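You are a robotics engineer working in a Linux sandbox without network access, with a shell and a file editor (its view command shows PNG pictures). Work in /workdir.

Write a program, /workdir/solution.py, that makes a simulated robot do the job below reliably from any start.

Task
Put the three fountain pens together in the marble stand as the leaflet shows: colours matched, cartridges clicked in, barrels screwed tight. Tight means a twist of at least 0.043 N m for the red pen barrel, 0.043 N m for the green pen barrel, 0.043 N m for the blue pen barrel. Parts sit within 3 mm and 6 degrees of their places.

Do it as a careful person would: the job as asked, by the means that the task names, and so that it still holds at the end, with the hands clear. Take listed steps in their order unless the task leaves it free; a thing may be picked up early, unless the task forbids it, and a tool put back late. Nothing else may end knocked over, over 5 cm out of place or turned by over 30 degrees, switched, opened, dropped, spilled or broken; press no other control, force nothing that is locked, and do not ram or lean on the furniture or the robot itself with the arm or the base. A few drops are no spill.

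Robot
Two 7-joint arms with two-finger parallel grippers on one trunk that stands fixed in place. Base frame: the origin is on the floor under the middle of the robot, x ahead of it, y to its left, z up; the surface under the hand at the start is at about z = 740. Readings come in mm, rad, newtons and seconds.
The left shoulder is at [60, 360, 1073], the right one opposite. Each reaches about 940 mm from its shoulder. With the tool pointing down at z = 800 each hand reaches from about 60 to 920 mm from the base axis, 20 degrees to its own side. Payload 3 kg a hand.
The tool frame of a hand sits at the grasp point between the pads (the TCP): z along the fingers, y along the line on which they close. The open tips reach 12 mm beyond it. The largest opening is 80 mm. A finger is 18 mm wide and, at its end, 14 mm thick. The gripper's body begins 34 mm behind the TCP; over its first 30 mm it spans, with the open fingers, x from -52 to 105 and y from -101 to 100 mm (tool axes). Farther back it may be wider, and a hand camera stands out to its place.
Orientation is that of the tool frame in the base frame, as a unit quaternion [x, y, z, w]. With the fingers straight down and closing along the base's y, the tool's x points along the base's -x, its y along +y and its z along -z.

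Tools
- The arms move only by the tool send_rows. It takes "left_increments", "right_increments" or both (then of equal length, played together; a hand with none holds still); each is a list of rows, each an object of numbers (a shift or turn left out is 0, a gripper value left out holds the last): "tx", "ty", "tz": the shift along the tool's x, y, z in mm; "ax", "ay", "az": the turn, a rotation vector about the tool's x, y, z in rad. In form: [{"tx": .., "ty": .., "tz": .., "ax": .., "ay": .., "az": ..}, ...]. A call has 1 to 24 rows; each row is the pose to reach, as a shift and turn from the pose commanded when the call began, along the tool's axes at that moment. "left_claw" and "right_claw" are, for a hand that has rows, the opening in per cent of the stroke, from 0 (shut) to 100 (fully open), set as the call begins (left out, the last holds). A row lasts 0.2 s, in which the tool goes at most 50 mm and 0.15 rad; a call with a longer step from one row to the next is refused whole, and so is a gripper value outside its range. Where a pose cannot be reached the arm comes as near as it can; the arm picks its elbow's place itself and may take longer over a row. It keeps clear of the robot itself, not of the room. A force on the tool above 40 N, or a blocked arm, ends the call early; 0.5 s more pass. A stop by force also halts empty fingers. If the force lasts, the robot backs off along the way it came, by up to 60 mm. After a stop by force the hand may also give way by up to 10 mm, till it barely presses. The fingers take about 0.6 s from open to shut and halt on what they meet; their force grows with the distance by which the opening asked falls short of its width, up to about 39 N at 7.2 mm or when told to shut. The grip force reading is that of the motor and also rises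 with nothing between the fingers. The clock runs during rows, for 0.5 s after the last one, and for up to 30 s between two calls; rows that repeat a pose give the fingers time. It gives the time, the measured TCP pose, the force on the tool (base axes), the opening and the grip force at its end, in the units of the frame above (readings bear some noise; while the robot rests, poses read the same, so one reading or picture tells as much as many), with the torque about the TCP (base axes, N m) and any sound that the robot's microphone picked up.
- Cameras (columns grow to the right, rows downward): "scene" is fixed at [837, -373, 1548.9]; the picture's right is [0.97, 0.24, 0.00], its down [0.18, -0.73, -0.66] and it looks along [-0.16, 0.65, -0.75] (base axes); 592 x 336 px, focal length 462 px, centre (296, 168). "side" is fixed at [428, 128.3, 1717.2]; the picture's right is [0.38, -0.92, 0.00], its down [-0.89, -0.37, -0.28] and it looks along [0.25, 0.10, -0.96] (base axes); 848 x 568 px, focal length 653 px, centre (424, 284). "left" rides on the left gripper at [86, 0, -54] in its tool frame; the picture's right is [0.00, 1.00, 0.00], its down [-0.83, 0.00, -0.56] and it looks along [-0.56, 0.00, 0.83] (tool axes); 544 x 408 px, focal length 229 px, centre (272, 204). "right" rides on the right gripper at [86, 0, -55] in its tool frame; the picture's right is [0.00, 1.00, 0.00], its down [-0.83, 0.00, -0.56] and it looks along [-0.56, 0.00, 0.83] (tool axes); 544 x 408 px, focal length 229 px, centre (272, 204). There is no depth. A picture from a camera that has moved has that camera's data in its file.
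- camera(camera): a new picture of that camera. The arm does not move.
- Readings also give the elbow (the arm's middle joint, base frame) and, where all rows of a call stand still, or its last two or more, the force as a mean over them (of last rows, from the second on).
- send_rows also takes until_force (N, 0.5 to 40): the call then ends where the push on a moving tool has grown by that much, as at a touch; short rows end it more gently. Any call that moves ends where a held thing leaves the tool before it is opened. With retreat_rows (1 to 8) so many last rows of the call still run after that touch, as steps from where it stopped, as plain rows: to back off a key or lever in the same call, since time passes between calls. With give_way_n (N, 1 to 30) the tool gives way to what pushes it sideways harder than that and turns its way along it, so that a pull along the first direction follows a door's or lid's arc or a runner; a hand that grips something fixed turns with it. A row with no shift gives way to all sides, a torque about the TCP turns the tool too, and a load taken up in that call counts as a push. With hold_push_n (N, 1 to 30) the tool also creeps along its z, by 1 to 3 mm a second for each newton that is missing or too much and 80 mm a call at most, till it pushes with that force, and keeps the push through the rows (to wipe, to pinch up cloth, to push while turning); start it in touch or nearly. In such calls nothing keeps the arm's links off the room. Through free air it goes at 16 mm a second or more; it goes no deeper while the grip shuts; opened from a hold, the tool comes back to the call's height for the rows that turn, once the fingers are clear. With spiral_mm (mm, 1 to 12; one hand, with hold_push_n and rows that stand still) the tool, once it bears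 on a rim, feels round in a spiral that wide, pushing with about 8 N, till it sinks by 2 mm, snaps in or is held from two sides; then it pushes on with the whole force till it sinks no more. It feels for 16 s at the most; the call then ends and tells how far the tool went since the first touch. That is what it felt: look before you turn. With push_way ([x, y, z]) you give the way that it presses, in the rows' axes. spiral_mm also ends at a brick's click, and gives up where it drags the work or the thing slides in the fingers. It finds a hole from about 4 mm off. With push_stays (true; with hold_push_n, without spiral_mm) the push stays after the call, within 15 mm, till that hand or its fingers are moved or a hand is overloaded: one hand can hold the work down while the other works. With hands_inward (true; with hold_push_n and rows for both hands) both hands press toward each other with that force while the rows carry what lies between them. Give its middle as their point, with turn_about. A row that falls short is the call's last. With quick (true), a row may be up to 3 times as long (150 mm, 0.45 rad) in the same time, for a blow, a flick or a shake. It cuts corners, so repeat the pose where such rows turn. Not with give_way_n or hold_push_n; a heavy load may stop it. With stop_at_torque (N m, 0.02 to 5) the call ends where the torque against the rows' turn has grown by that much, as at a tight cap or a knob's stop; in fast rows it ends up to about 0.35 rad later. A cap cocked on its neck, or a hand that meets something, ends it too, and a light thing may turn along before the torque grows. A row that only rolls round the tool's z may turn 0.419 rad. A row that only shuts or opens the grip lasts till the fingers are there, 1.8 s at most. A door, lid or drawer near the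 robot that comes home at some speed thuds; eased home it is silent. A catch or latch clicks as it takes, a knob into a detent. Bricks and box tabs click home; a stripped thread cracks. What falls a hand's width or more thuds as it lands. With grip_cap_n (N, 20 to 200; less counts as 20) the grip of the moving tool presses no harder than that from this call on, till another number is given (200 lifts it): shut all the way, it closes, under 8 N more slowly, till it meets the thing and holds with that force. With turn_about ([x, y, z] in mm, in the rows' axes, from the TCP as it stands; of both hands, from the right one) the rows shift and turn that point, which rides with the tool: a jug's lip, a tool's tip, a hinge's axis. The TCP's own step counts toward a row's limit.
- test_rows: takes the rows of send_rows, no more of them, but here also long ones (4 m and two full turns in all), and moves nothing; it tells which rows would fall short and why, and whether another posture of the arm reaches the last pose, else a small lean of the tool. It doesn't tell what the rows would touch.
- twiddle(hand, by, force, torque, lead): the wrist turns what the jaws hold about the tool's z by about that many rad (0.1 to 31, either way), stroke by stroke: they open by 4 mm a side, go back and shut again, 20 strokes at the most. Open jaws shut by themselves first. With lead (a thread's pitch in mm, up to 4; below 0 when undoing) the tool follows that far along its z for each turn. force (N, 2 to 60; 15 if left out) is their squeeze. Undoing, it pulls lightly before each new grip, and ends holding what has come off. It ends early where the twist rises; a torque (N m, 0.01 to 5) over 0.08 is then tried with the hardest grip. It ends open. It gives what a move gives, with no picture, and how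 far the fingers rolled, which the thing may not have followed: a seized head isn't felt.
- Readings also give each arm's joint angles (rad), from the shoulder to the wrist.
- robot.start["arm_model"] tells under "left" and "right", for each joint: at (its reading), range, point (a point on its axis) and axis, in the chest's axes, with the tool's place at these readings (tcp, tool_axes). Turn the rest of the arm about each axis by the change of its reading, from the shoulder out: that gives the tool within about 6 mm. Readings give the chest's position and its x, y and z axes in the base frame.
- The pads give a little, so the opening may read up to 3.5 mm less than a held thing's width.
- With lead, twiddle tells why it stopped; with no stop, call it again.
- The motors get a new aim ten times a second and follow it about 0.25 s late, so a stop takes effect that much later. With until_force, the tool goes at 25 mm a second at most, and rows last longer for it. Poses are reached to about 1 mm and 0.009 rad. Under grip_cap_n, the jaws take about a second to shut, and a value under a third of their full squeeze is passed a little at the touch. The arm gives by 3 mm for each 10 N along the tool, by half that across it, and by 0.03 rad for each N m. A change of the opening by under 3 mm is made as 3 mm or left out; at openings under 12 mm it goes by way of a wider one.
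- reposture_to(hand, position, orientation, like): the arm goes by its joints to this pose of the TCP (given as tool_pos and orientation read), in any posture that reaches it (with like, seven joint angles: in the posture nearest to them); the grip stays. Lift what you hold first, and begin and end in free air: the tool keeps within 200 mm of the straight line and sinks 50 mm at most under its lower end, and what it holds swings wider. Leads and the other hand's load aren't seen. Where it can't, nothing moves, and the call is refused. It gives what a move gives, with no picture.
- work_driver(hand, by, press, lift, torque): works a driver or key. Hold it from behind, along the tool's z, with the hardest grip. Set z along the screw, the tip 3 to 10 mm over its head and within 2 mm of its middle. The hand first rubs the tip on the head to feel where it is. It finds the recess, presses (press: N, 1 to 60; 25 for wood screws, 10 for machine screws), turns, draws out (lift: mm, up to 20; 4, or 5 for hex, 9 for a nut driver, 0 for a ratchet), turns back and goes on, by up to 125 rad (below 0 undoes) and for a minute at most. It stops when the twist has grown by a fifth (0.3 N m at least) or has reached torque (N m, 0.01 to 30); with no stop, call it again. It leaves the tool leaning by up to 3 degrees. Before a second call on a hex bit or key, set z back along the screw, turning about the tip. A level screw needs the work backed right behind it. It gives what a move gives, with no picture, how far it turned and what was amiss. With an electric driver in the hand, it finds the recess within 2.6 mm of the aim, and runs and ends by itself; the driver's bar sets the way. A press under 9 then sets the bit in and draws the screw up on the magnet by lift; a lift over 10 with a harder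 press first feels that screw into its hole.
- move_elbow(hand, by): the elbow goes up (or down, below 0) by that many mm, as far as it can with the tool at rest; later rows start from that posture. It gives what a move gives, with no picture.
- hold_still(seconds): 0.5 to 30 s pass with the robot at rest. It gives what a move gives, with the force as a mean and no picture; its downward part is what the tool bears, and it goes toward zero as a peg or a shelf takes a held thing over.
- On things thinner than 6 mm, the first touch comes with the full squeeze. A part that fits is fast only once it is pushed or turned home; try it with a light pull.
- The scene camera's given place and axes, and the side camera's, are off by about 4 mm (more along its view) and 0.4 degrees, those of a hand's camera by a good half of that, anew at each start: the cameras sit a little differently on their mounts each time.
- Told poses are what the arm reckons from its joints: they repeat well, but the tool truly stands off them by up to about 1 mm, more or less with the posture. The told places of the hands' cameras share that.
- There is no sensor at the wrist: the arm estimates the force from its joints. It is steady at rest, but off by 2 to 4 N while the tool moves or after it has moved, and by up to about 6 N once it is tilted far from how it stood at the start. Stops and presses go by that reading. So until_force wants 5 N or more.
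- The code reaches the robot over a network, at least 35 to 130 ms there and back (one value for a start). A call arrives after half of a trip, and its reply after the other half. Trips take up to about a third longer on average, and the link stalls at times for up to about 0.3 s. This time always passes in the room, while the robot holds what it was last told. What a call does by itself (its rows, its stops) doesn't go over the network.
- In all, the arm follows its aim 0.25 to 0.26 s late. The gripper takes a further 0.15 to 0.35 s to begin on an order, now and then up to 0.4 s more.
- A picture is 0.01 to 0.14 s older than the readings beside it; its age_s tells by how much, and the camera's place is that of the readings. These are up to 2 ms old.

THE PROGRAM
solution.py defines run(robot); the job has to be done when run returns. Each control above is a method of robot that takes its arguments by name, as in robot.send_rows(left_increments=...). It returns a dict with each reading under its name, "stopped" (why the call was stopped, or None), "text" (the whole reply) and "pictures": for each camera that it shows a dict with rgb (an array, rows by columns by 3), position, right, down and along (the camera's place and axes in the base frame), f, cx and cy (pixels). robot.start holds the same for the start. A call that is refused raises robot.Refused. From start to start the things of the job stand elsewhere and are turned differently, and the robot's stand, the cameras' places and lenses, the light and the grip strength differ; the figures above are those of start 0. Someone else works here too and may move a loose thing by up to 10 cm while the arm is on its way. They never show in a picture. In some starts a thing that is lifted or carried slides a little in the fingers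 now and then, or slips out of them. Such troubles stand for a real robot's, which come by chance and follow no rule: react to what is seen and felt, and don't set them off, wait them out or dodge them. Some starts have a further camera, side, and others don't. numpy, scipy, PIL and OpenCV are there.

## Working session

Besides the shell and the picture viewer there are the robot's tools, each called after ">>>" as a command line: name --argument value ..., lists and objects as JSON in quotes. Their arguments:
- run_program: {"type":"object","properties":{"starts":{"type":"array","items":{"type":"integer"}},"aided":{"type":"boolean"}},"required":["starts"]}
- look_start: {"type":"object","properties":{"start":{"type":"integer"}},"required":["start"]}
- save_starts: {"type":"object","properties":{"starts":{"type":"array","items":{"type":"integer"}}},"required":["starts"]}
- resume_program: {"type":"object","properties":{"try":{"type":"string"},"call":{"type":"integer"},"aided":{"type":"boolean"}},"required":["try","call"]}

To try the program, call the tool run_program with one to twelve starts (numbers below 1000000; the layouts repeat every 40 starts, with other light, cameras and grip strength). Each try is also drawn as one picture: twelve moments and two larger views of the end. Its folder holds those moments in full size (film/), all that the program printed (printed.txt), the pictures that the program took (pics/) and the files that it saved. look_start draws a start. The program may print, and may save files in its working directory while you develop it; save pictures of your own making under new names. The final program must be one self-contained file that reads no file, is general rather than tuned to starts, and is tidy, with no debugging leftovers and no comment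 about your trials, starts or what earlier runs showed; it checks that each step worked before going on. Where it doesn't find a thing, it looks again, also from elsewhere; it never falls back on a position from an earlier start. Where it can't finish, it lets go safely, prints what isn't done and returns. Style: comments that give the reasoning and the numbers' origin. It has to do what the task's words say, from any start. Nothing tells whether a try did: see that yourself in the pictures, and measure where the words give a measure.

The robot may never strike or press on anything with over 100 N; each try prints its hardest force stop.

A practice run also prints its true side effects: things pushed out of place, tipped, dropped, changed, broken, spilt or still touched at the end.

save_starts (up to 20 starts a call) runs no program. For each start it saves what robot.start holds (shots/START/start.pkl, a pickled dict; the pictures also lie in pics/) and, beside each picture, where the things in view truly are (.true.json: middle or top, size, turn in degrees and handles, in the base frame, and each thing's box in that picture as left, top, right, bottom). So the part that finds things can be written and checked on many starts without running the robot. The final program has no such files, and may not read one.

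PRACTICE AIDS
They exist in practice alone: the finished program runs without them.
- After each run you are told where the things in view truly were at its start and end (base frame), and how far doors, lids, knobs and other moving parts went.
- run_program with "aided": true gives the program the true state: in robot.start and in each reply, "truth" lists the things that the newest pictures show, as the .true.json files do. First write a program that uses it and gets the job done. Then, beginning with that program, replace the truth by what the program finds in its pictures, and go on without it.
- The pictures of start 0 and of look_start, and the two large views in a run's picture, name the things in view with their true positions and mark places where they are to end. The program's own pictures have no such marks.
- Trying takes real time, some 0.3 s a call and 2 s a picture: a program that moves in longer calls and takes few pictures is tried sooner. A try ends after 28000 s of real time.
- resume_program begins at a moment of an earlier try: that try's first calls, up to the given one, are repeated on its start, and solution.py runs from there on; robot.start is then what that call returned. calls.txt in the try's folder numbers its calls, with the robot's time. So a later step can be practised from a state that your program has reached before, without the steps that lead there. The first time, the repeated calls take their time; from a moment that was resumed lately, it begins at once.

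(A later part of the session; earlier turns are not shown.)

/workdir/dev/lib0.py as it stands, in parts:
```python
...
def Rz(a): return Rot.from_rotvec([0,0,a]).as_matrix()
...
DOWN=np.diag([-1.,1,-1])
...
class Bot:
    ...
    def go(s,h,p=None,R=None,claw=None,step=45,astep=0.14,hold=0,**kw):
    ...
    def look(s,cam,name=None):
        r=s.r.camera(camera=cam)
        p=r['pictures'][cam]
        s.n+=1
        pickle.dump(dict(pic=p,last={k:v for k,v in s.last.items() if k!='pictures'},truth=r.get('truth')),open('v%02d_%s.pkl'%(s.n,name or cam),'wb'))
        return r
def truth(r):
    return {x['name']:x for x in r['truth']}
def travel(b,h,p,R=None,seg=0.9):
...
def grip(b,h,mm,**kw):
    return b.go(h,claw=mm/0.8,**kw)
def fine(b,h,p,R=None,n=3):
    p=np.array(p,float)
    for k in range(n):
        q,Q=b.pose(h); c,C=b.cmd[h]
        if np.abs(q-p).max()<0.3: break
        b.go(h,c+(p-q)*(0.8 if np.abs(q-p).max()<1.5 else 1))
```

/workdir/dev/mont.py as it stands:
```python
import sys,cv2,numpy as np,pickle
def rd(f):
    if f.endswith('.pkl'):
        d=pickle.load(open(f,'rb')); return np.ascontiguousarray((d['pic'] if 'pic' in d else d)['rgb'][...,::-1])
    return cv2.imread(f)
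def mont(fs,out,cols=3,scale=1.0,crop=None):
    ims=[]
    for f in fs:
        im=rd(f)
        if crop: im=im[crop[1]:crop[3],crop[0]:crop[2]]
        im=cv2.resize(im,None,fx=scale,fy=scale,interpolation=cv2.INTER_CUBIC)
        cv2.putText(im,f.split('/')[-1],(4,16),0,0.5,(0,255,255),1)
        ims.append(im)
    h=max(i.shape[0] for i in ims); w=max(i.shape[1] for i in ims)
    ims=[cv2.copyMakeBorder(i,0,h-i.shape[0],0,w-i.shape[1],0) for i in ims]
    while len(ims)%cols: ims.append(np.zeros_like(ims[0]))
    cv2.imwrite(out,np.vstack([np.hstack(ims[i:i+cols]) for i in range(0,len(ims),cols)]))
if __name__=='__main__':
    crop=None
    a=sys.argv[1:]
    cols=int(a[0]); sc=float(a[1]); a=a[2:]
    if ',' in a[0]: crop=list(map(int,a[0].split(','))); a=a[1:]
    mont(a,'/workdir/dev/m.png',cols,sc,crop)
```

```bash
cd /workdir; d=$(ls -d runs/* | tail -1); cut -c1-260 $d/printed.txt; python3 dev/mont.py 5 1.4 140,140,400,400 $d/v*.pkl
```

```text
   1.7 travel right at [ 520.4 -330.5 1080. ] err [ 0.4 -0.5  0. ] ang [0.23 0.   0.11] F [0.1, 0.2, 1.1] M [-0.05, -0.06, 0.04] w 80.0 0.1 []
        q [ 0.07 -0.26 -0.    2.34  0.    1.07  0.07] e 0.0 got [ 0.09 -0.26 -0.02  2.34 -0.    1.07  0.06] elbow [57.1, -361.9, 1399.9]
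a [-0.99862953  0.05233596  0.        ]
   3.9 travel left at [640.9 214.5 824.9] err [-0.08  0.08  0.3 ] ang [ 0.11 -0.    0.14] F [0.1, 0.6, 0.2] M [-0.04, -0.06, 0.1] w 80.0 0.0 []
        q [ 0.24  0.52 -0.    2.03 -0.    0.59  0.19] e 0.0 got [ 0.22  0.52  0.02  2.03 -0.02  0.59  0.21] elbow [282.9, 307.0, 1305.0]
   5.5 go left at [640.8 214.4 824.7] err [-0.18 -0.02  0.1 ] ang [0.   0.   0.14] F [0.2, 0.7, 0.2] M [-0.04, -0.04, 0.1] w 29.8 0.0 []
   6.3 go left at [641.  214.4 780.7] err [ 0.02 -0.02  1.1 ] ang [-0.   -0.11  0.14] F [0.4, 0.0, 0.8] M [-0.03, 0.05, 0.04] w 29.8 0.1 []
   7.1 go left at [641.  214.8 778.5] err [ 0.03  0.36 -0.22] ang [0.   0.   0.14] F [0.4, -0.3, 0.6] M [0.06, 0.01, 0.07] w 29.8 0.1 []
   7.9 go left at [641.  214.4 780.1] err [0.04 0.26 0.5 ] ang [0.   0.   0.14] F [-0.3, -0.4, -0.3] M [0.04, -0.09, 0.01] w 29.8 0.1 []
   8.8 go left at [640.9 214.6 778.7] err [-0.05  0.44 -0.5 ] ang [0.   0.   0.14] F [0.1, -0.3, 0.0] M [0.03, -0.02, 0.05] w 29.8 0.1 []
  10.0 go left at [640.9 214.5 764.2] err [-0.05  0.34  0.  ] ang [ 0.11 -0.    0.14] F [-0.3, 0.4, -0.5] M [0.01, -0.06, 0.16] w 29.8 0.1 []
  11.4 go left at [640.8 214.5 764.2] err [-0.15  0.34  0.  ] ang [ 0.11 -0.    0.14] F [-0.3, 0.3, -0.5] M [0.0, -0.05, 0.15] w 13.7 41.0 []
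  12.7 go left at [640.6 214.6 864. ] err [-0.38  0.18 -0.6 ] ang [0.   0.11 0.14] F [0.6, 0.9, -0.3] M [-0.1, 0.03, 0.17] w 13.7 40.7 []
  15.3 travel left at [634.3 160.8 914. ] err [0.31 0.05 0.6 ] ang [ 0.02 -0.05  0.11] F [-0.2, 1.7, -2.3] M [-0.35, -0.05, 0.13] w 13.7 41.1 []
        q [ 0.34  0.31 -0.    2.19  1.09  0.38 -1.09] e 0.0 got [ 0.33  0.31  0.01  2.19  1.08  0.38 -1.09] elbow [224.2, 303.1, 1349.1]
  17.4 travel left at [626.8 106.9 962.6] err [-0.19 -0.17  0.4 ] ang [0.08 0.28 0.08] F [-1.3, 2.3, -3.2] M [-0.68, -0.09, 0.08] w 13.7 41.1 []
        q [ 0.26  0.28  0.    2.17  1.69  0.84 -2.03] e 0.0 got [ 0.25  0.28  0.02  2.17  1.69  0.84 -2.02] elbow [220.0, 318.1, 1354.1]
  19.0 travel left at [ 619.8   52.8 1010.9] err [-0.2 -0.6 -0.1] ang [ 0. -0.  0.] F [-0.8, 2.8, -1.4] M [-0.38, -0.01, -0.1] w 13.7 41.3 []
        q [ 0.19  0.43 -0.    2.02  1.72  1.45 -2.47] e 0.0 got [ 0.18  0.44  0.02  2.02  1.72  1.44 -2.47] elbow [264.0, 322.1, 1324.9]
  21.0 travel right at [ 553.  -224.6 1050.3] err [-0.33 -0.13 -0.2 ] ang [-0.1   0.01  0.16] F [0.6, -0.9, 1.3] M [0.08, 0.22, 0.18] w 80.0 0.1 []
        q [ 0.22 -0.21  0.    2.48  0.75  0.58 -0.78] e 0.0 got [ 0.25 -0.22 -0.03  2.49  0.74  0.58 -0.78] elbow [72.9, -359.1, 1399.0]
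  23.3 travel right at [ 587.  -118.8 1021.3] err [0.33 0.13 0.3 ] ang [-0.14 -0.08  0.04] F [-1.8, 0.3, 3.0] M [-0.22, 0.21, 0.14] w 80.0 0.1 []
        q [ 0.27  0.06  0.    2.32  1.64  0.83 -1.92] e 0.0 got [ 0.36  0.06 -0.09  2.32  1.64  0.83 -1.92] elbow [156.0, -332.1, 1383.9]
  24.9 travel right at [620.1 -12.6 991.8] err [0.1 0.8 0.3] ang [ 0.06 -0.06 -0.17] F [-2.2, -0.9, 2.1] M [-0.2, 0.28, 0.17] w 80.0 0.0 []
        q [ 0.27  0.5  -0.    1.98  1.78  1.41 -2.49] e 0.0 got [ 0.25  0.49  0.03  1.98  1.78  1.39 -2.49] elbow [275.1, -303.1, 1312.0]
  26.3 go right at [620.1 -12.9 991.9] err [0.1 0.5 0.4] ang [ 0.06 -0.06 -0.06] F [-2.1, -0.8, 1.9] M [-0.17, 0.28, 0.18] w 29.4 0.0 []
  29.4 go right at [619.5  46.6 991.4] err [-0.5 -0.  -0.1] ang [-0.   -0.11 -0.11] F [-2.8, -0.3, 1.5] M [-0.16, 0.39, 0.07] w 29.4 0.1 []
[0.309, 0.541, 0.077, 1.902, 1.841, 1.302, -2.484]
  30.7 go right at [619.9  46.4 991.4] err [-0.1 -0.2 -0.1] ang [-0.06  0.06 -0.06] F [-1.5, -0.4, 1.8] M [-0.19, 0.39, 0.1] w 8.8 40.9 []
  32.0 go left at [ 619.8   53.6 1010.9] err [-0.2  0.2 -0.1] ang [-0.06 -0.06  0.06] F [-0.3, 2.9, -1.3] M [-0.52, 0.09, -0.12] w 29.6 0.1 []
  33.0 go left at [ 619.4  119.7 1011.2] err [-0.6 -0.3  0.2] ang [ 0. -0.  0.] F [-1.5, 2.5, -1.7] M [-0.41, 0.14, -0.02] w 29.6 0.0 []
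  34.8 travel left at [ 620.5  109.9 1040.7] err [ 0.5 -0.1  0.2] ang [-0.08  0.09 -0.21] F [-0.8, 2.4, -3.3] M [-0.56, -0.03, 0.08] w 29.6 0.0 []
        q [ 0.25  0.17 -0.    2.04  0.98  0.97 -1.91] e 0.0 got [ 0.24  0.18  0.01  2.03  0.98  0.98 -1.92] elbow [191.9, 326.0, 1370.2]
  36.9 travel left at [ 619.9  100.2 1069.7] err [-0.1  0.2 -0.3] ang [ 0.16 -0.   -0.16] F [0.5, 0.2, -0.5] M [0.06, 0.03, 0.15] w 29.6 0.0 []
        q [ 0.43  0.21 -0.    1.8   0.    1.13 -1.14] e 0.0 got [ 0.46  0.21 -0.03  1.8   0.    1.13 -1.14] elbow [191.9, 297.2, 1365.0]
  37.9 go left at [ 620.    50.3 1060.1] err [0.  0.3 0.1] ang [ 0.16 -0.   -0.16] F [0.4, 0.7, -0.7] M [-0.05, 0.01, 0.07] w 29.6 0.0 []
  40.3 go left at [ 620.1   50.2 1020.4] err [0.1 0.2 0.4] ang [ 0.16 -0.   -0.32] F [0.5, 0.1, 0.6] M [0.06, -0.09, 0.19] w 29.6 0.1 []
  41.6 go left at [ 619.9   50.2 1020.5] err [-0.1  0.2  0.5] ang [ 0.16 -0.    0.08] F [-0.1, 0.0, 0.1] M [0.06, -0.04, 0.18] w 13.7 40.8 []
  42.8 go right at [619.8  46.5 991.4] err [-0.2 -0.1 -0.1] ang [-0.    0.11 -0.11] F [-2.6, -0.2, 1.7] M [-0.2, 0.35, 0.06] w 29.8 0.1 []
  44.0 go right at [620.  -39.9 991.7] err [0.  0.1 0.2] ang [-0.    0.   -0.23] F [-1.4, 0.4, 1.9] M [-0.2, 0.44, 0.12] w 29.8 0.0 []
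  45.7 travel right at [ 586.4 -127.2 1021.2] err [-0.27 -0.53  0.2 ] ang [0.04 0.14 0.08] F [-0.4, 0.4, 2.5] M [-0.19, 0.17, -0.01] w 29.8 0.1 []
        q [ 0.25  0.05  0.    2.33  1.63  0.84 -1.93] e 0.0 got [ 0.27  0.05 -0.03  2.33  1.63  0.85 -1.92] elbow [154.8, -336.0, 1385.0]
  48.1 travel right at [ 553.4 -213.1 1050.6] err [0.07 0.23 0.1 ] ang [-0.27  0.01 -0.1 ] F [0.0, 0.5, 1.5] M [-0.16, 0.12, 0.17] w 29.8 0.1 []
        q [ 0.24 -0.21  0.    2.48  0.75  0.57 -0.76] e 0.0 got [ 0.2  -0.21  0.04  2.48  0.76  0.57 -0.76] elbow [74.9, -353.2, 1399.0]
  50.1 travel right at [ 519.6 -301.  1080. ] err [-0.4 -1.   0. ] ang [-0.11  0.11 -0.  ] F [-0.6, 1.5, 0.7] M [-0.14, -0.02, 0.05] w 29.8 0.1 []
        q [ 0.13 -0.26  0.    2.33  0.    1.07  0.13] e 0.0 got [ 0.11 -0.26  0.01  2.33  0.    1.07  0.13] elbow [59.1, -359.1, 1400.1]
  51.6 travel left at [681.4 184.2 946.2] err [-0.06 -0.17  0.2 ] ang [ 0.02 -0.26 -0.18] F [0.1, -0.1, -1.5] M [-0.01, -0.09, 0.12] w 13.7 40.8 []
        q [ 0.27  0.43  0.    1.82  0.    0.9  -0.51] e 0.0 got [ 0.27  0.42  0.01  1.82 -0.    0.9  -0.51] elbow [257.0, 304.9, 1327.0]
  53.2 travel left at [742.8 318.  872.2] err [-0.13 -0.74  0.2 ] ang [ 0.23 -0.11 -0.  ] F [0.2, -0.2, -1.0] M [-0.02, -0.23, 0.1] w 13.7 41.0 []
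        q [ 0.06  0.65  0.    1.66 -0.    0.83  0.06] e 0.0 got [ 0.07  0.65 -0.    1.66  0.    0.83  0.06] elbow [315.1, 343.0, 1275.9]
  54.0 go left at [743.5 319.2 862.3] err [ 0.45 -0.28  0.5 ] ang [-0.11 -0.   -0.  ] F [0.7, 0.6, -0.2] M [-0.08, -0.06, 0.2] w 13.7 41.6 []
  54.8 go left at [742.8 318.9 861.5] err [ 0.21 -0.22 -0.06] ang [-0.11  0.11 -0.  ] F [0.8, -0.1, 0.4] M [-0.07, -0.01, 0.24] w 13.7 41.0 []
  55.5 go left at [742.8 319.  861.6] err [ 0.1   0.01 -0.36] ang [-0.11 -0.   -0.  ] F [0.8, -0.2, 0.4] M [-0.06, -0.02, 0.25] w 13.7 41.3 []
```

View /workdir/dev/m.png

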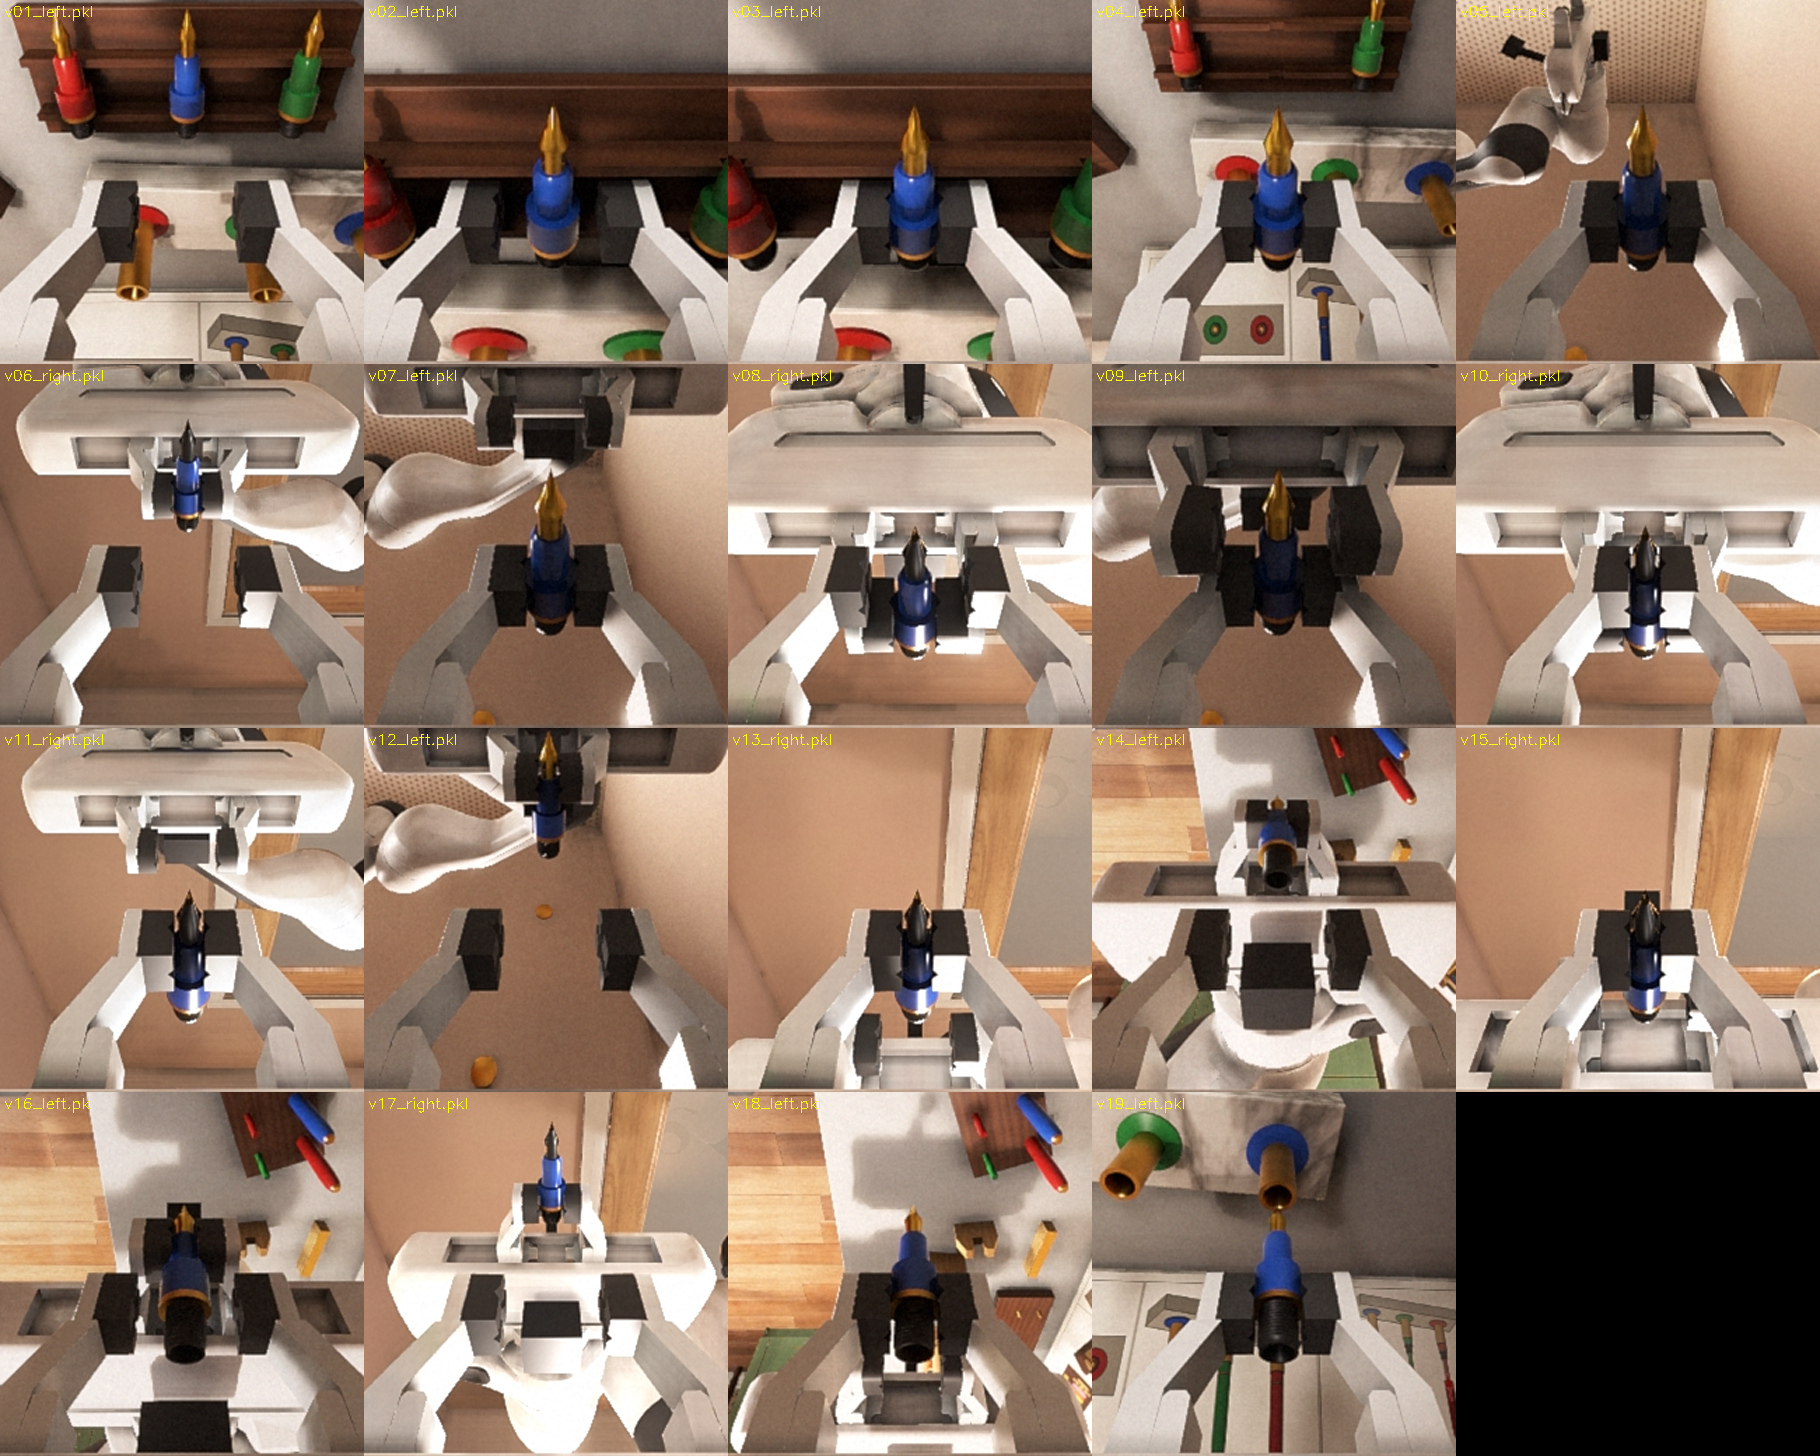

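```bash
cd /workdir; cat dev/kin.py dev/lib0.py > solution.py; cat >> solution.py <<'E'
def tr(b,*names):
    T=truth(b.look('left'))
    for n in names:
        if n in T: print('      TRUE',n,{k:T[n][k] for k in('centre','yaw','tilt','foot_top_z')})
def run(robot):
    b=Bot(robot); print(robot.start.keys())
    S=np.array([742.9,318.8,802])
    fine(b,'left',S+[0,0,45])
    for z in (38,33,30,27,24,21,19,17,16,15,14,13,12):
        c=b.cmd['left'][0].copy(); c[2]=802+z
        r=b.go('left',c,until_force=12)
        if r['stopped']: break
    tr(b,'blue nib section')
    r=b.go('left',b.cmd['left'][0]+[0,0,3],hold=2)
    tr(b,'blue nib section')
    grip(b,'left',30)
    b.go('left',S+[0,0,60])
    tr(b,'blue nib section','marble pen stand')
    b.go('left',S+[50,0,60])
    tr(b,'blue nib section')
    b.go('left',S+[0,0,120])
    C=np.array([668,51,805.])
    R=Rz(np.radians(20+38))@DOWN
    travel(b,'left',C+[0,0,100],R)
    grip(b,'left',20)
    tr(b,'blue ink cartridge')
    b.go('left',C+[0,0,20]); fine(b,'left',C+[0,0,20])
    b.go('left',b.cmd['left'][0]-[0,0,23],until_force=8)
    tr(b,'blue ink cartridge')
    grip(b,'left',0)
    b.go('left',C+[0,0,20],step=10)
    b.go('left',C+[0,0,130])
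    tr(b,'blue ink cartridge')
    travel(b,'left',S+[0,0,120],DOWN)
    fine(b,'left',S+[0,0,95])
    tr(b,'blue ink cartridge')
E
```

```text
(no output)
```

>>> resume_program --try "005_start1" --call 55 --aided true

```text
start 1: the program ran to its end; ended at 91 s after 42 calls; force stops 0; side effects: fp cartridge blue is still touched; picture: runs/006_start1/film.png
truly, at the start (base frame, mm): marble pen stand middle [737.0, 251.0, 771.0], turned 85.0 degrees; red nib section middle [627.0, 165.0, 761.0], turned -93.0 degrees; green nib section middle [632.0, 265.0, 761.0], turned -93.0 degrees; blue nib section middle [630.0, 215.0, 761.0], turned -93.0 degrees; red ink cartridge middle [685.0, 4.0, 775.0], turned -160.0 degrees; red pen barrel middle [749.0, -26.0, 805.0], turned -160.0 degrees; green ink cartridge middle [703.0, -43.0, 775.0], turned -160.0 degrees; green pen barrel middle [715.0, 68.0, 805.0], turned -160.0 degrees; blue ink cartridge middle [668.0, 51.0, 775.0], turned -160.0 degrees; blue pen barrel middle [732.0, 21.0, 805.0], turned -160.0 degrees; shop door lever middle [389.0, 572.0, 1021.0], turned to -0.0 degrees (shut 0.0, open 40.0); dispenser cheek middle [705.0, -165.0, 766.0], turned -83.0 degrees; dispenser cheek middle [670.0, -225.0, 766.0], turned -97.0 degrees; spindle knob middle [670.0, -320.0, 756.0], turned 180.0 degrees; tape rail middle [800.0, -200.0, 752.0], turned -95.0 degrees; tape spindle middle [670.0, -420.0, 809.0], turned 180.0 degrees
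truly, at the end (base frame, mm): marble pen stand middle [737.0, 251.0, 771.0], turned 85.0 degrees; red nib section middle [627.0, 164.0, 761.0], turned -93.0 degrees; green nib section middle [632.0, 264.0, 761.0], turned -93.0 degrees; blue nib section middle [743.0, 318.0, 797.0], turned -93.0 degrees; red ink cartridge middle [685.0, 4.0, 775.0], turned -160.0 degrees; red pen barrel middle [749.0, -25.0, 805.0], turned -160.0 degrees; green ink cartridge middle [702.0, -43.0, 775.0], turned -160.0 degrees; green pen barrel middle [714.0, 68.0, 805.0], turned -160.0 degrees; blue ink cartridge middle [743.0, 318.0, 858.0], turned 141.0 degrees; blue pen barrel middle [732.0, 21.0, 805.0], turned -160.0 degrees; pen rest middle [638.0, 214.0, 749.0], turned -93.0 degrees; leaflet middle [960.0, 279.0, 873.0], turned -92.0 degrees; tape spindle middle [670.0, -420.0, 809.0], turned 180.0 degrees; peg block middle [708.0, 13.0, 759.0], turned -70.0 degrees; spindle knob middle [670.0, -320.0, 756.0], turned 180.0 degrees; dispenser cheek middle [670.0, -225.0, 766.0], turned -97.0 degrees
truly, parts that move: shop door lever turns from 0 (shut) to 40 (open) degrees: -0 at the start, -0 to -0 on the way, -0 at the end
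0.0 got [ 0.48  0.59 -0.01  1.66  0.01  0.89  1.48] elbow [276.9, 248.0, 1290.0]
  78.5 go left at [668.   51.  904.7] err [ 0.   0.  -0.3] ang [ 0.06 -0.1  -0.2 ] F [0.2, 1.6, -0.2] M [-0.14, -0.05, 0.13] w 19.7 0.0 []
      TRUE blue ink cartridge {'centre': [668.0, 51.0, 775.0], 'yaw': -160.0, 'tilt': 0, 'foot_top_z': [745.0, 805.0]}
  79.6 go left at [668.5  50.9 826.1] err [ 0.5 -0.1  1.1] ang [ 0.06 -0.1  -0.2 ] F [0.4, 0.3, 0.1] M [0.07, -0.04, 0.14] w 19.7 0.1 []
  80.3 go left at [667.3  51.  823.9] err [-0.3  -0.08 -0.22] ang [ 0.06 -0.1  -0.2 ] F [1.4, -0.3, -0.7] M [0.2, 0.07, 0.16] w 19.7 0.0 []
  81.1 go left at [668.2  51.3 825.2] err [0.04 0.22 0.2 ] ang [ 0.06 -0.1  -0.2 ] F [0.4, -0.4, -0.1] M [0.19, -0.03, 0.12] w 19.7 0.0 []
  82.7 go left at [669.7  50.5 813.9] err [ 1.54 -0.58 11.9 ] ang [-0.17 -0.88 -0.2 ] F [0.2, 0.9, 1.4] M [0.01, -0.04, 0.14] w 19.7 0.1 ["stopped in row 1 (left hand): the force on the tool changed by as much as was asked; the commanded pose now lies on the row's line, as far along as the tool got"]
      TRUE blue ink cartridge {'centre': [668.0, 51.0, 775.0], 'yaw': -160.0, 'tilt': 0, 'foot_top_z': [745.0, 805.0]}
  84.0 go left at [668.6  51.2 814.3] err [-1.1  0.7  0.4] ang [0.33 0.58 0.1 ] F [-0.3, 1.2, 1.5] M [-0.06, -0.16, 0.1] w 5.0 41.0 []
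  85.0 go left at [666.6  51.2 824.3] err [-1.4  0.2 -0.7] ang [0.38 0.73 0.  ] F [1.2, 0.3, -2.1] M [-0.05, 0.11, 0.1] w 5.0 41.4 []
  86.2 go left at [668.   51.4 934.4] err [ 0.   0.4 -0.6] ang [0.43 0.89 0.  ] F [1.4, 0.8, -0.3] M [0.02, 0.08, 0.2] w 5.0 41.1 []
      TRUE blue ink cartridge {'centre': [668.0, 51.0, 895.0], 'yaw': -161.0, 'tilt': 1, 'foot_top_z': [865.0, 925.0]}
  88.0 travel left at [705.8 185.6 928.9] err [0.35 0.7  0.4 ] ang [ 0.09 -0.08  0.4 ] F [0.5, 0.6, -0.2] M [0.08, -0.15, 0.14] w 5.2 41.5 []
        q [0.26 0.51 0.   1.73 0.   0.89 0.77] e 0.0 got [ 0.25  0.51  0.02  1.73 -0.01  0.89  0.78] elbow [278.9, 303.0, 1309.1]
  89.8 travel left at [743.  318.9 921.9] err [ 0.1  0.1 -0.1] ang [-0.11 -0.34  0.46] F [0.8, 0.4, 0.2] M [-0.02, 0.04, 0.08] w 5.2 41.1 []
        q [ 0.06  0.57 -0.    1.65  0.    0.92  0.06] e 0.0 got [ 0.06  0.57  0.    1.65 -0.    0.92  0.07] elbow [298.9, 345.9, 1294.9]
  90.7 go left at [742.9 319.  897.3] err [0.1 0.3 0.2] ang [-0.11 -0.11 -0.  ] F [1.0, 0.5, 0.1] M [0.02, -0.01, 0.12] w 5.2 40.9 []
      TRUE blue ink cartridge {'centre': [743.0, 318.0, 858.0], 'yaw': 141.0, 'tilt': 1, 'foot_top_z': [828.0, 888.0]}
```

```bash
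cd /workdir; d=$(ls -d runs/* | tail -1); head -42 $d/printed.txt | cut -c1-300 ; python3 dev/mont.py 5 1.4 140,100,400,360 $d/v*.pkl
```

```text
dict_keys(['stopped', 'text', 'time', 'left_tool_pos', 'left_orientation', 'left_force', 'left_moment', 'left_grip_width', 'left_grip_force', 'left_joint angles', 'left_elbow', 'right_tool_pos', 'right_orientation', 'right_force', 'right_moment', 'right_grip_width', 'right_grip_force', 'right_joint 
  56.4 go left at [743.  317.9 847.8] err [ 0.1 -0.9  0.8] ang [0. 0. 0.] F [0.3, 0.7, 0.4] M [-0.02, -0.09, 0.12] w 13.7 40.9 []
  57.2 go left at [742.3 319.  847.2] err [-0.52 -0.52  0.84] ang [0. 0. 0.] F [1.0, 0.7, 0.6] M [-0.05, 0.0, 0.06] w 13.7 41.1 []
  58.0 go left at [743.4 319.2 845.9] err [ 0.1  -0.16 -0.3 ] ang [0. 0. 0.] F [0.6, 0.2, 0.3] M [0.01, -0.07, 0.05] w 13.7 40.7 []
  58.8 go left at [743.7 319.2 840.6] err [ 0.4  -0.16  0.6 ] ang [0. 0. 0.] F [0.7, 1.1, 1.1] M [-0.06, -0.11, 0.11] w 13.7 41.0 []
  59.6 go left at [743.6 319.3 835.5] err [ 0.3  -0.06  0.5 ] ang [0. 0. 0.] F [0.2, -0.2, 0.7] M [0.09, -0.09, 0.07] w 13.7 41.4 []
  60.4 go left at [743.4 319.1 832.5] err [ 0.1  -0.26  0.5 ] ang [0. 0. 0.] F [0.7, -0.4, 0.9] M [0.09, -0.11, 0.05] w 13.7 41.3 []
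  61.1 go left at [743.7 319.2 829.4] err [ 0.4  -0.16  0.4 ] ang [0. 0. 0.] F [1.7, 0.5, 0.8] M [0.03, -0.04, 0.13] w 13.7 40.5 []
  61.9 go left at [743.7 318.9 826.8] err [ 0.4  -0.46  0.8 ] ang [ 0.   -0.23  0.  ] F [3.6, 0.2, 1.2] M [0.08, -0.04, 0.19] w 13.7 41.4 []
  62.7 go left at [743.8 319.  823.2] err [ 0.5  -0.36  0.2 ] ang [0. 0. 0.] F [1.2, 1.2, -0.2] M [-0.03, -0.06, 0.18] w 13.7 40.8 []
  63.5 go left at [743.6 318.7 821.2] err [ 0.3  -0.66  0.2 ] ang [0. 0. 0.] F [0.3, 1.0, -0.4] M [0.06, -0.13, 0.16] w 13.7 41.3 []
  64.3 go left at [743.7 318.9 819.5] err [ 0.4  -0.46  0.5 ] ang [0. 0. 0.] F [-1.0, 1.3, 0.0] M [0.01, -0.24, 0.16] w 13.7 40.6 []
  65.1 go left at [743.8 318.8 818.2] err [ 0.5  -0.56  0.2 ] ang [0. 0. 0.] F [0.0, 1.2, -0.5] M [0.04, -0.14, 0.19] w 13.7 41.1 []
  65.8 go left at [743.9 318.8 817.9] err [ 0.6  -0.56  0.9 ] ang [0. 0. 0.] F [-0.2, 0.8, 0.8] M [0.01, -0.1, 0.19] w 13.7 40.5 []
  66.6 go left at [743.7 318.8 817.9] err [ 0.4  -0.56  1.9 ] ang [ 0.11 -0.11  0.  ] F [2.5, 1.2, 1.4] M [0.04, -0.17, 0.19] w 13.7 40.7 []
  67.4 go left at [743.8 318.8 817.9] err [ 0.5  -0.56  2.9 ] ang [0.11 0.   0.  ] F [-1.0, 1.0, 3.9] M [0.05, -0.1, 0.19] w 13.7 41.1 []
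  68.2 go left at [743.8 318.8 817.9] err [ 0.5  -0.56  3.9 ] ang [0.11 0.   0.  ] F [-2.1, 1.1, 5.9] M [0.05, -0.07, 0.19] w 13.7 40.8 []
      TRUE blue nib section {'centre': [743.0, 318.0, 797.0], 'yaw': -93.0, 'tilt': 0, 'foot_top_z': [766.0, 828.0]}
  69.5 go left at [743.7 318.8 817.9] err [ 0.4  -0.56  0.9 ] ang [ 0.11 -0.11  0.  ] F [2.6, 1.3, 1.4] M [0.04, -0.17, 0.18] w 13.7 40.8 []
      TRUE blue nib section {'centre': [743.0, 318.0, 797.0], 'yaw': -93.0, 'tilt': 0, 'foot_top_z': [766.0, 828.0]}
  70.7 go left at [743.3 318.8 817.4] err [ 0.   -0.56  0.4 ] ang [ 0.11 -0.11  0.  ] F [-0.3, 0.4, -0.1] M [0.12, -0.17, 0.19] w 29.6 0.1 []
  71.7 go left at [742.8 318.6 861.7] err [-0.1 -0.2 -0.3] ang [ 0.11 -0.11  0.  ] F [1.1, -0.1, -0.6] M [0.15, -0.03, 0.21] w 29.6 0.0 []
      TRUE blue nib section {'centre': [743.0, 318.0, 797.0], 'yaw': -93.0, 'tilt': 0, 'foot_top_z': [766.0, 828.0]}
      TRUE marble pen stand {'centre': [737.0, 251.0, 771.0], 'yaw': 85.0, 'tilt': 0, 'foot_top_z': [740.0, 802.0]}
  72.8 go left at [792.9 318.2 862.6] err [ 0.  -0.6  0.6] ang [0.11 0.   0.  ] F [-0.6, 1.1, -0.7] M [-0.12, -0.1, 0.04] w 29.6 0.0 []
      TRUE blue nib section {'centre': [743.0, 318.0, 797.0], 'yaw': -93.0, 'tilt': 0, 'foot_top_z': [766.0, 828.0]}
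  74.0 go left at [742.6 317.7 922.7] err [-0.3 -1.1  0.7] ang [ 0.11 -0.23  0.  ] F [-0.4, -0.1, -1.0] M [0.04, -0.08, 0.06] w 29.6 0.2 []
  75.8 travel left at [705.3 185.  913.5] err [-0.15  0.1   0.  ] ang [ 0.09 -0.1  -0.04] F [0.8, 0.2, -0.7] M [0.06, 0.04, 0.16] w 29.6 0.1 []
        q [0.26 0.54 0.   1.73 0.   0.88 0.77] e 0.0 got [ 0.27  0.54 -0.01  1.73  0.01  0.87  0.77] elbow [284.1, 297.9, 1303.1]
  77.5 travel left at [668.1  51.3 904.7] err [ 0.1  0.3 -0.3] ang [ 0.06 -0.1  -0.1 ] F [-0.1, 1.5, 0.0] M [-0.11, -0.08, 0.11] w 29.6 0.1 []
        q [ 0.47  0.59 -0.    1.67 -0.    0.89  1.48] e 0.0 got [ 0.48  0.59 -0.01  1.66  0.01  0.89  1.48] elbow [276.9, 248.0, 1290.0]
  78.5 go left at [668.   51.  904.7] err [ 0.   0.  -0.3] ang [ 0.06 -0.1  -0.2 ] F [0.2, 1.6, -0.2] M [-0.14, -0.05, 0.13] w 19.7 0.0 []
      TRUE blue ink cartridge {'centre': [668.0, 51.0, 775.0], 'yaw': -160.0, 'tilt': 0, 'foot_top_z': [745.0, 805.0]}
  79.6 go left at [668.5  50.9 826.1] err [ 0.5 -0.1  1.1] ang [ 0.06 -0.1  -0.2 ] F [0.4, 0.3, 0.1] M [0.07, -0.04, 0.14] w 19.7 0.1 []
  80.3 go left at [667.3  51.  823.9] err [-0.3  -0.08 -0.22] ang [ 0.06 -0.1  -0.2 ] F [1.4, -0.3, -0.7] M [0.2, 0.07, 0.16] w 19.7 0.0 []
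  81.1 go left at [668.2  51.3 825.2] err [0.04 0.22 0.2 ] ang [ 0.06 -0.1  -0.2 ] F [0.4, -0.4, -0.1] M [0.19, -0.03, 0.12] w 19.7 0.0 []
  82.7 go left at [669.7  50.5 813.9] err [ 1.54 -0.58 11.9 ] ang [-0.17 -0.88 -0.2 ] F [0.2, 0.9, 1.4] M [0.01, -0.04, 0.14] w 19.7 0.1 ["stopped in row 1 (left hand): the force on the tool changed by as much as was asked; the commanded pose now lies on the row's line, as far along as the tool got"
      TRUE blue ink cartridge {'centre': [668.0, 51.0, 775.0], 'yaw': -160.0, 'tilt': 0, 'foot_top_z': [745.0, 805.0]}
  84.0 go left at [668.6  51.2 814.3] err [-1.1  0.7  0.4] ang [0.33 0.58 0.1 ] F [-0.3, 1.2, 1.5] M [-0.06, -0.16, 0.1] w 5.0 41.0 []
  85.0 go left at [666.6  51.2 824.3] err [-1.4  0.2 -0.7] ang [0.38 0.73 0.  ] F [1.2, 0.3, -2.1] M [-0.05, 0.11, 0.1] w 5.0 41.4 []
  86.2 go left at [668.   51.4 934.4] err [ 0.   0.4 -0.6] ang [0.43 0.89 0.  ] F [1.4, 0.8, -0.3] M [0.02, 0.08, 0.2] w 5.0 41.1 []
      TRUE blue ink cartridge {'centre': [668.0, 51.0, 895.0], 'yaw': -161.0, 'tilt': 1, 'foot_top_z': [865.0, 925.0]}
```

View /workdir/dev/m.png

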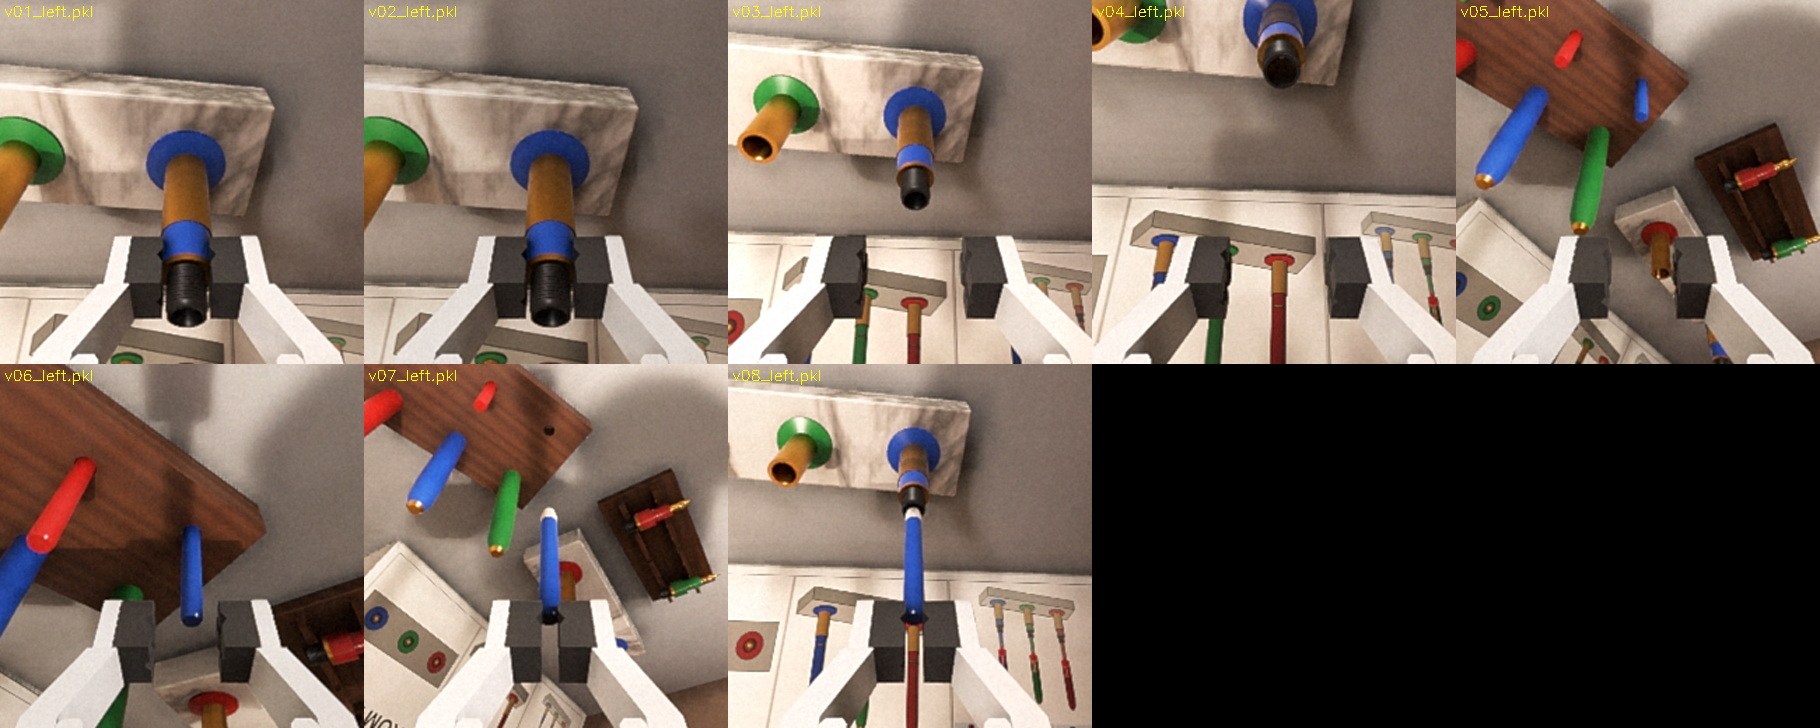

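```bash
cd /workdir; tail -3 runs/006_start1/calls.txt; cat dev/kin.py dev/lib0.py > solution.py; cat >> solution.py <<'E'
def tr(b,*names):
    T=truth(b.look('left'))
    for n in names:
        if n in T: print('      TRUE',n,{k:T[n][k] for k in('centre','yaw','tilt','foot_top_z')})
def run(robot):
    b=Bot(robot)
    S=np.array([743.0,318.8,802])
    for z in range(92,60,-3):
        c=b.cmd['left'][0].copy(); c[2]=802+z
        r=b.go('left',c,until_force=25)
        if r['stopped'] or r['left_force'][2]>4: break
    tr(b,'blue ink cartridge')
    grip(b,'left',20)
    b.go('left',b.cmd['left'][0]-[0,0,10])
    grip(b,'left',0)
    for z in range(16):
        r=b.go('left',b.cmd['left'][0]-[0,0,1.5])
        if r['stopped'] or r['left_force'][2]>28: break
    tr(b,'blue ink cartridge')
    r=b.go('left',b.cmd['left'][0]+[0,0,8])
    grip(b,'left',20)
    b.go('left',S+[0,0,130])
    tr(b,'blue ink cartridge','blue nib section')
    C=np.array([732,21,849.])
    travel(b,'left',C+[0,0,70],DOWN)
    grip(b,'left',30)
    tr(b,'blue pen barrel')
    b.go('left',C+[0,0,20]); fine(b,'left',C+[0,0,20])
    b.go('left',b.cmd['left'][0]-[0,0,36],until_force=8)
    tr(b,'blue pen barrel')
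    grip(b,'left',0)
    b.go('left',C+[0,0,30],step=10)
    b.go('left',C+[0,0,130])
    tr(b,'blue pen barrel')
    travel(b,'left',S+[0,0,170],DOWN)
    fine(b,'left',S+[0,0,150])
    tr(b,'blue pen barrel')
E
```

```text
95 89.8 s reposture_to
96 90.7 s send_rows
97 90.8 s camera
```

>>> resume_program --try "006_start1" --call 97 --aided true

```text
start 1: the program ran to its end; ended at 126 s after 42 calls; force stops 0; side effects: fp barrel blue is still touched; picture: runs/007_start1/film.png
truly, at the start (base frame, mm): marble pen stand middle [737.0, 251.0, 771.0], turned 85.0 degrees; red nib section middle [627.0, 165.0, 761.0], turned -93.0 degrees; green nib section middle [632.0, 265.0, 761.0], turned -93.0 degrees; blue nib section middle [630.0, 215.0, 761.0], turned -93.0 degrees; red ink cartridge middle [685.0, 4.0, 775.0], turned -160.0 degrees; red pen barrel middle [749.0, -26.0, 805.0], turned -160.0 degrees; green ink cartridge middle [703.0, -43.0, 775.0], turned -160.0 degrees; green pen barrel middle [715.0, 68.0, 805.0], turned -160.0 degrees; blue ink cartridge middle [668.0, 51.0, 775.0], turned -160.0 degrees; blue pen barrel middle [732.0, 21.0, 805.0], turned -160.0 degrees; shop door lever middle [389.0, 572.0, 1021.0], turned to -0.0 degrees (shut 0.0, open 40.0); dispenser cheek middle [705.0, -165.0, 766.0], turned -83.0 degrees; dispenser cheek middle [670.0, -225.0, 766.0], turned -97.0 degrees; spindle knob middle [670.0, -320.0, 756.0], turned 180.0 degrees; tape rail middle [800.0, -200.0, 752.0], turned -95.0 degrees; tape spindle middle [670.0, -420.0, 809.0], turned 180.0 degrees
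truly, at the end (base frame, mm): marble pen stand middle [737.0, 251.0, 771.0], turned 85.0 degrees; red nib section middle [627.0, 164.0, 761.0], turned -93.0 degrees; green nib section middle [632.0, 264.0, 761.0], turned -93.0 degrees; blue nib section middle [743.0, 318.0, 798.0], turned -114.0 degrees; red ink cartridge middle [685.0, 4.0, 775.0], turned -160.0 degrees; red pen barrel middle [749.0, -25.0, 805.0], turned -160.0 degrees; green ink cartridge middle [702.0, -43.0, 775.0], turned -160.0 degrees; green pen barrel middle [714.0, 68.0, 805.0], turned -160.0 degrees; blue ink cartridge middle [743.0, 318.0, 847.0], turned 118.0 degrees; blue pen barrel middle [743.0, 318.0, 924.0], turned -160.0 degrees; leaflet middle [960.0, 279.0, 873.0], turned -92.0 degrees; pen rest middle [638.0, 214.0, 749.0], turned -93.0 degrees; tape spindle middle [670.0, -420.0, 809.0], turned 180.0 degrees; spindle knob middle [670.0, -320.0, 756.0], turned 180.0 degrees; dispenser cheek middle [670.0, -225.0, 766.0], turned -97.0 degrees; peg block middle [708.0, 13.0, 759.0], turned -70.0 degrees
truly, parts that move: shop door lever turns from 0 (shut) to 40 (open) degrees: -0 at the start, -0 to -0 on the way, -0 at the end
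02, -0.09, 0.11] w 20.2 0.1 []
      TRUE blue ink cartridge {'centre': [741.0, 318.0, 846.0], 'yaw': 119.0, 'tilt': 3, 'foot_top_z': [816.0, 877.0]}
      TRUE blue nib section {'centre': [743.0, 318.0, 797.0], 'yaw': -113.0, 'tilt': 3, 'foot_top_z': [766.0, 829.0]}
 114.1 travel left at [731.3  20.3 917.9] err [-0.7 -0.7 -1.1] ang [0.34 0.11 0.11] F [-0.4, 0.5, 0.0] M [-0.02, 0.04, 0.2] w 20.2 0.0 []
        q [ 0.47  0.81  0.    1.24 -0.    1.09  0.47] e 0.0 got [ 0.47  0.82  0.    1.24 -0.01  1.09  0.48] elbow [315.8, 230.9, 1229.9]
 115.0 go left at [732.3  20.8 918.9] err [ 0.3 -0.2 -0.1] ang [0.23 0.   0.  ] F [0.5, 0.6, 0.1] M [-0.05, 0.01, 0.15] w 30.2 0.2 []
      TRUE blue pen barrel {'centre': [732.0, 21.0, 805.0], 'yaw': -160.0, 'tilt': 0, 'foot_top_z': [761.0, 849.0]}
 116.1 go left at [731.9  21.1 868.9] err [-0.1  0.1 -0.1] ang [0.23 0.11 0.  ] F [0.5, 1.0, -0.8] M [-0.09, -0.03, 0.15] w 30.2 0.0 []
 118.1 go left at [732.   21.1 833. ] err [0.  0.1 0. ] ang [0.23 0.11 0.  ] F [0.5, 0.3, -0.3] M [-0.06, 0.04, 0.23] w 30.2 0.1 []
      TRUE blue pen barrel {'centre': [732.0, 21.0, 805.0], 'yaw': -160.0, 'tilt': 0, 'foot_top_z': [761.0, 849.0]}
 119.5 go left at [732.   21.1 833.3] err [0.  0.1 0.3] ang [0.23 0.11 0.  ] F [0.8, 0.8, 0.6] M [-0.06, 0.11, 0.18] w 13.9 41.4 []
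 121.1 go left at [731.7  21.4 878.7] err [-0.3  0.4 -0.3] ang [0.34 0.11 0.  ] F [0.0, -0.3, -0.7] M [0.06, -0.01, 0.13] w 13.9 40.6 []
 122.2 go left at [731.6  21.4 978.4] err [-0.4  0.4 -0.6] ang [0.34 0.11 0.  ] F [0.1, 0.3, 0.6] M [0.05, 0.01, 0.16] w 13.9 41.0 []
      TRUE blue pen barrel {'centre': [731.0, 21.0, 950.0], 'yaw': -160.0, 'tilt': 1, 'foot_top_z': [906.0, 994.0]}
 123.8 travel left at [742.5 320.2 972.3] err [-0.5  1.4  0.3] ang [0.23 0.   0.11] F [0.4, -1.0, 0.0] M [0.13, -0.07, 0.16] w 13.9 41.2 []
        q [ 0.06  0.51 -0.    1.61  0.    1.02  0.06] e 0.0 got [ 0.07  0.51 -0.01  1.61  0.    1.02  0.06] elbow [285.0, 346.1, 1309.0]
 124.6 go left at [743.1 317.9 952.2] err [-0.4  0.5  0.5] ang [0.11 0.11 0.  ] F [0.6, 0.0, -0.3] M [0.08, 0.0, 0.23] w 13.9 41.1 []
 125.4 go left at [743.1 318.  951.9] err [-0.32 -0.12  0.36] ang [0.11 0.11 0.  ] F [0.9, 0.3, -0.9] M [0.02, 0.04, 0.21] w 13.9 41.1 []
 126.2 go left at [743.  318.8 951.9] err [-0.34  0.04  0.28] ang [0.11 0.11 0.  ] F [1.3, 0.1, -1.7] M [0.07, 0.08, 0.16] w 13.9 40.8 []
      TRUE blue pen barrel {'centre': [743.0, 318.0, 924.0], 'yaw': -160.0, 'tilt': 0, 'foot_top_z': [879.0, 968.0]}
```

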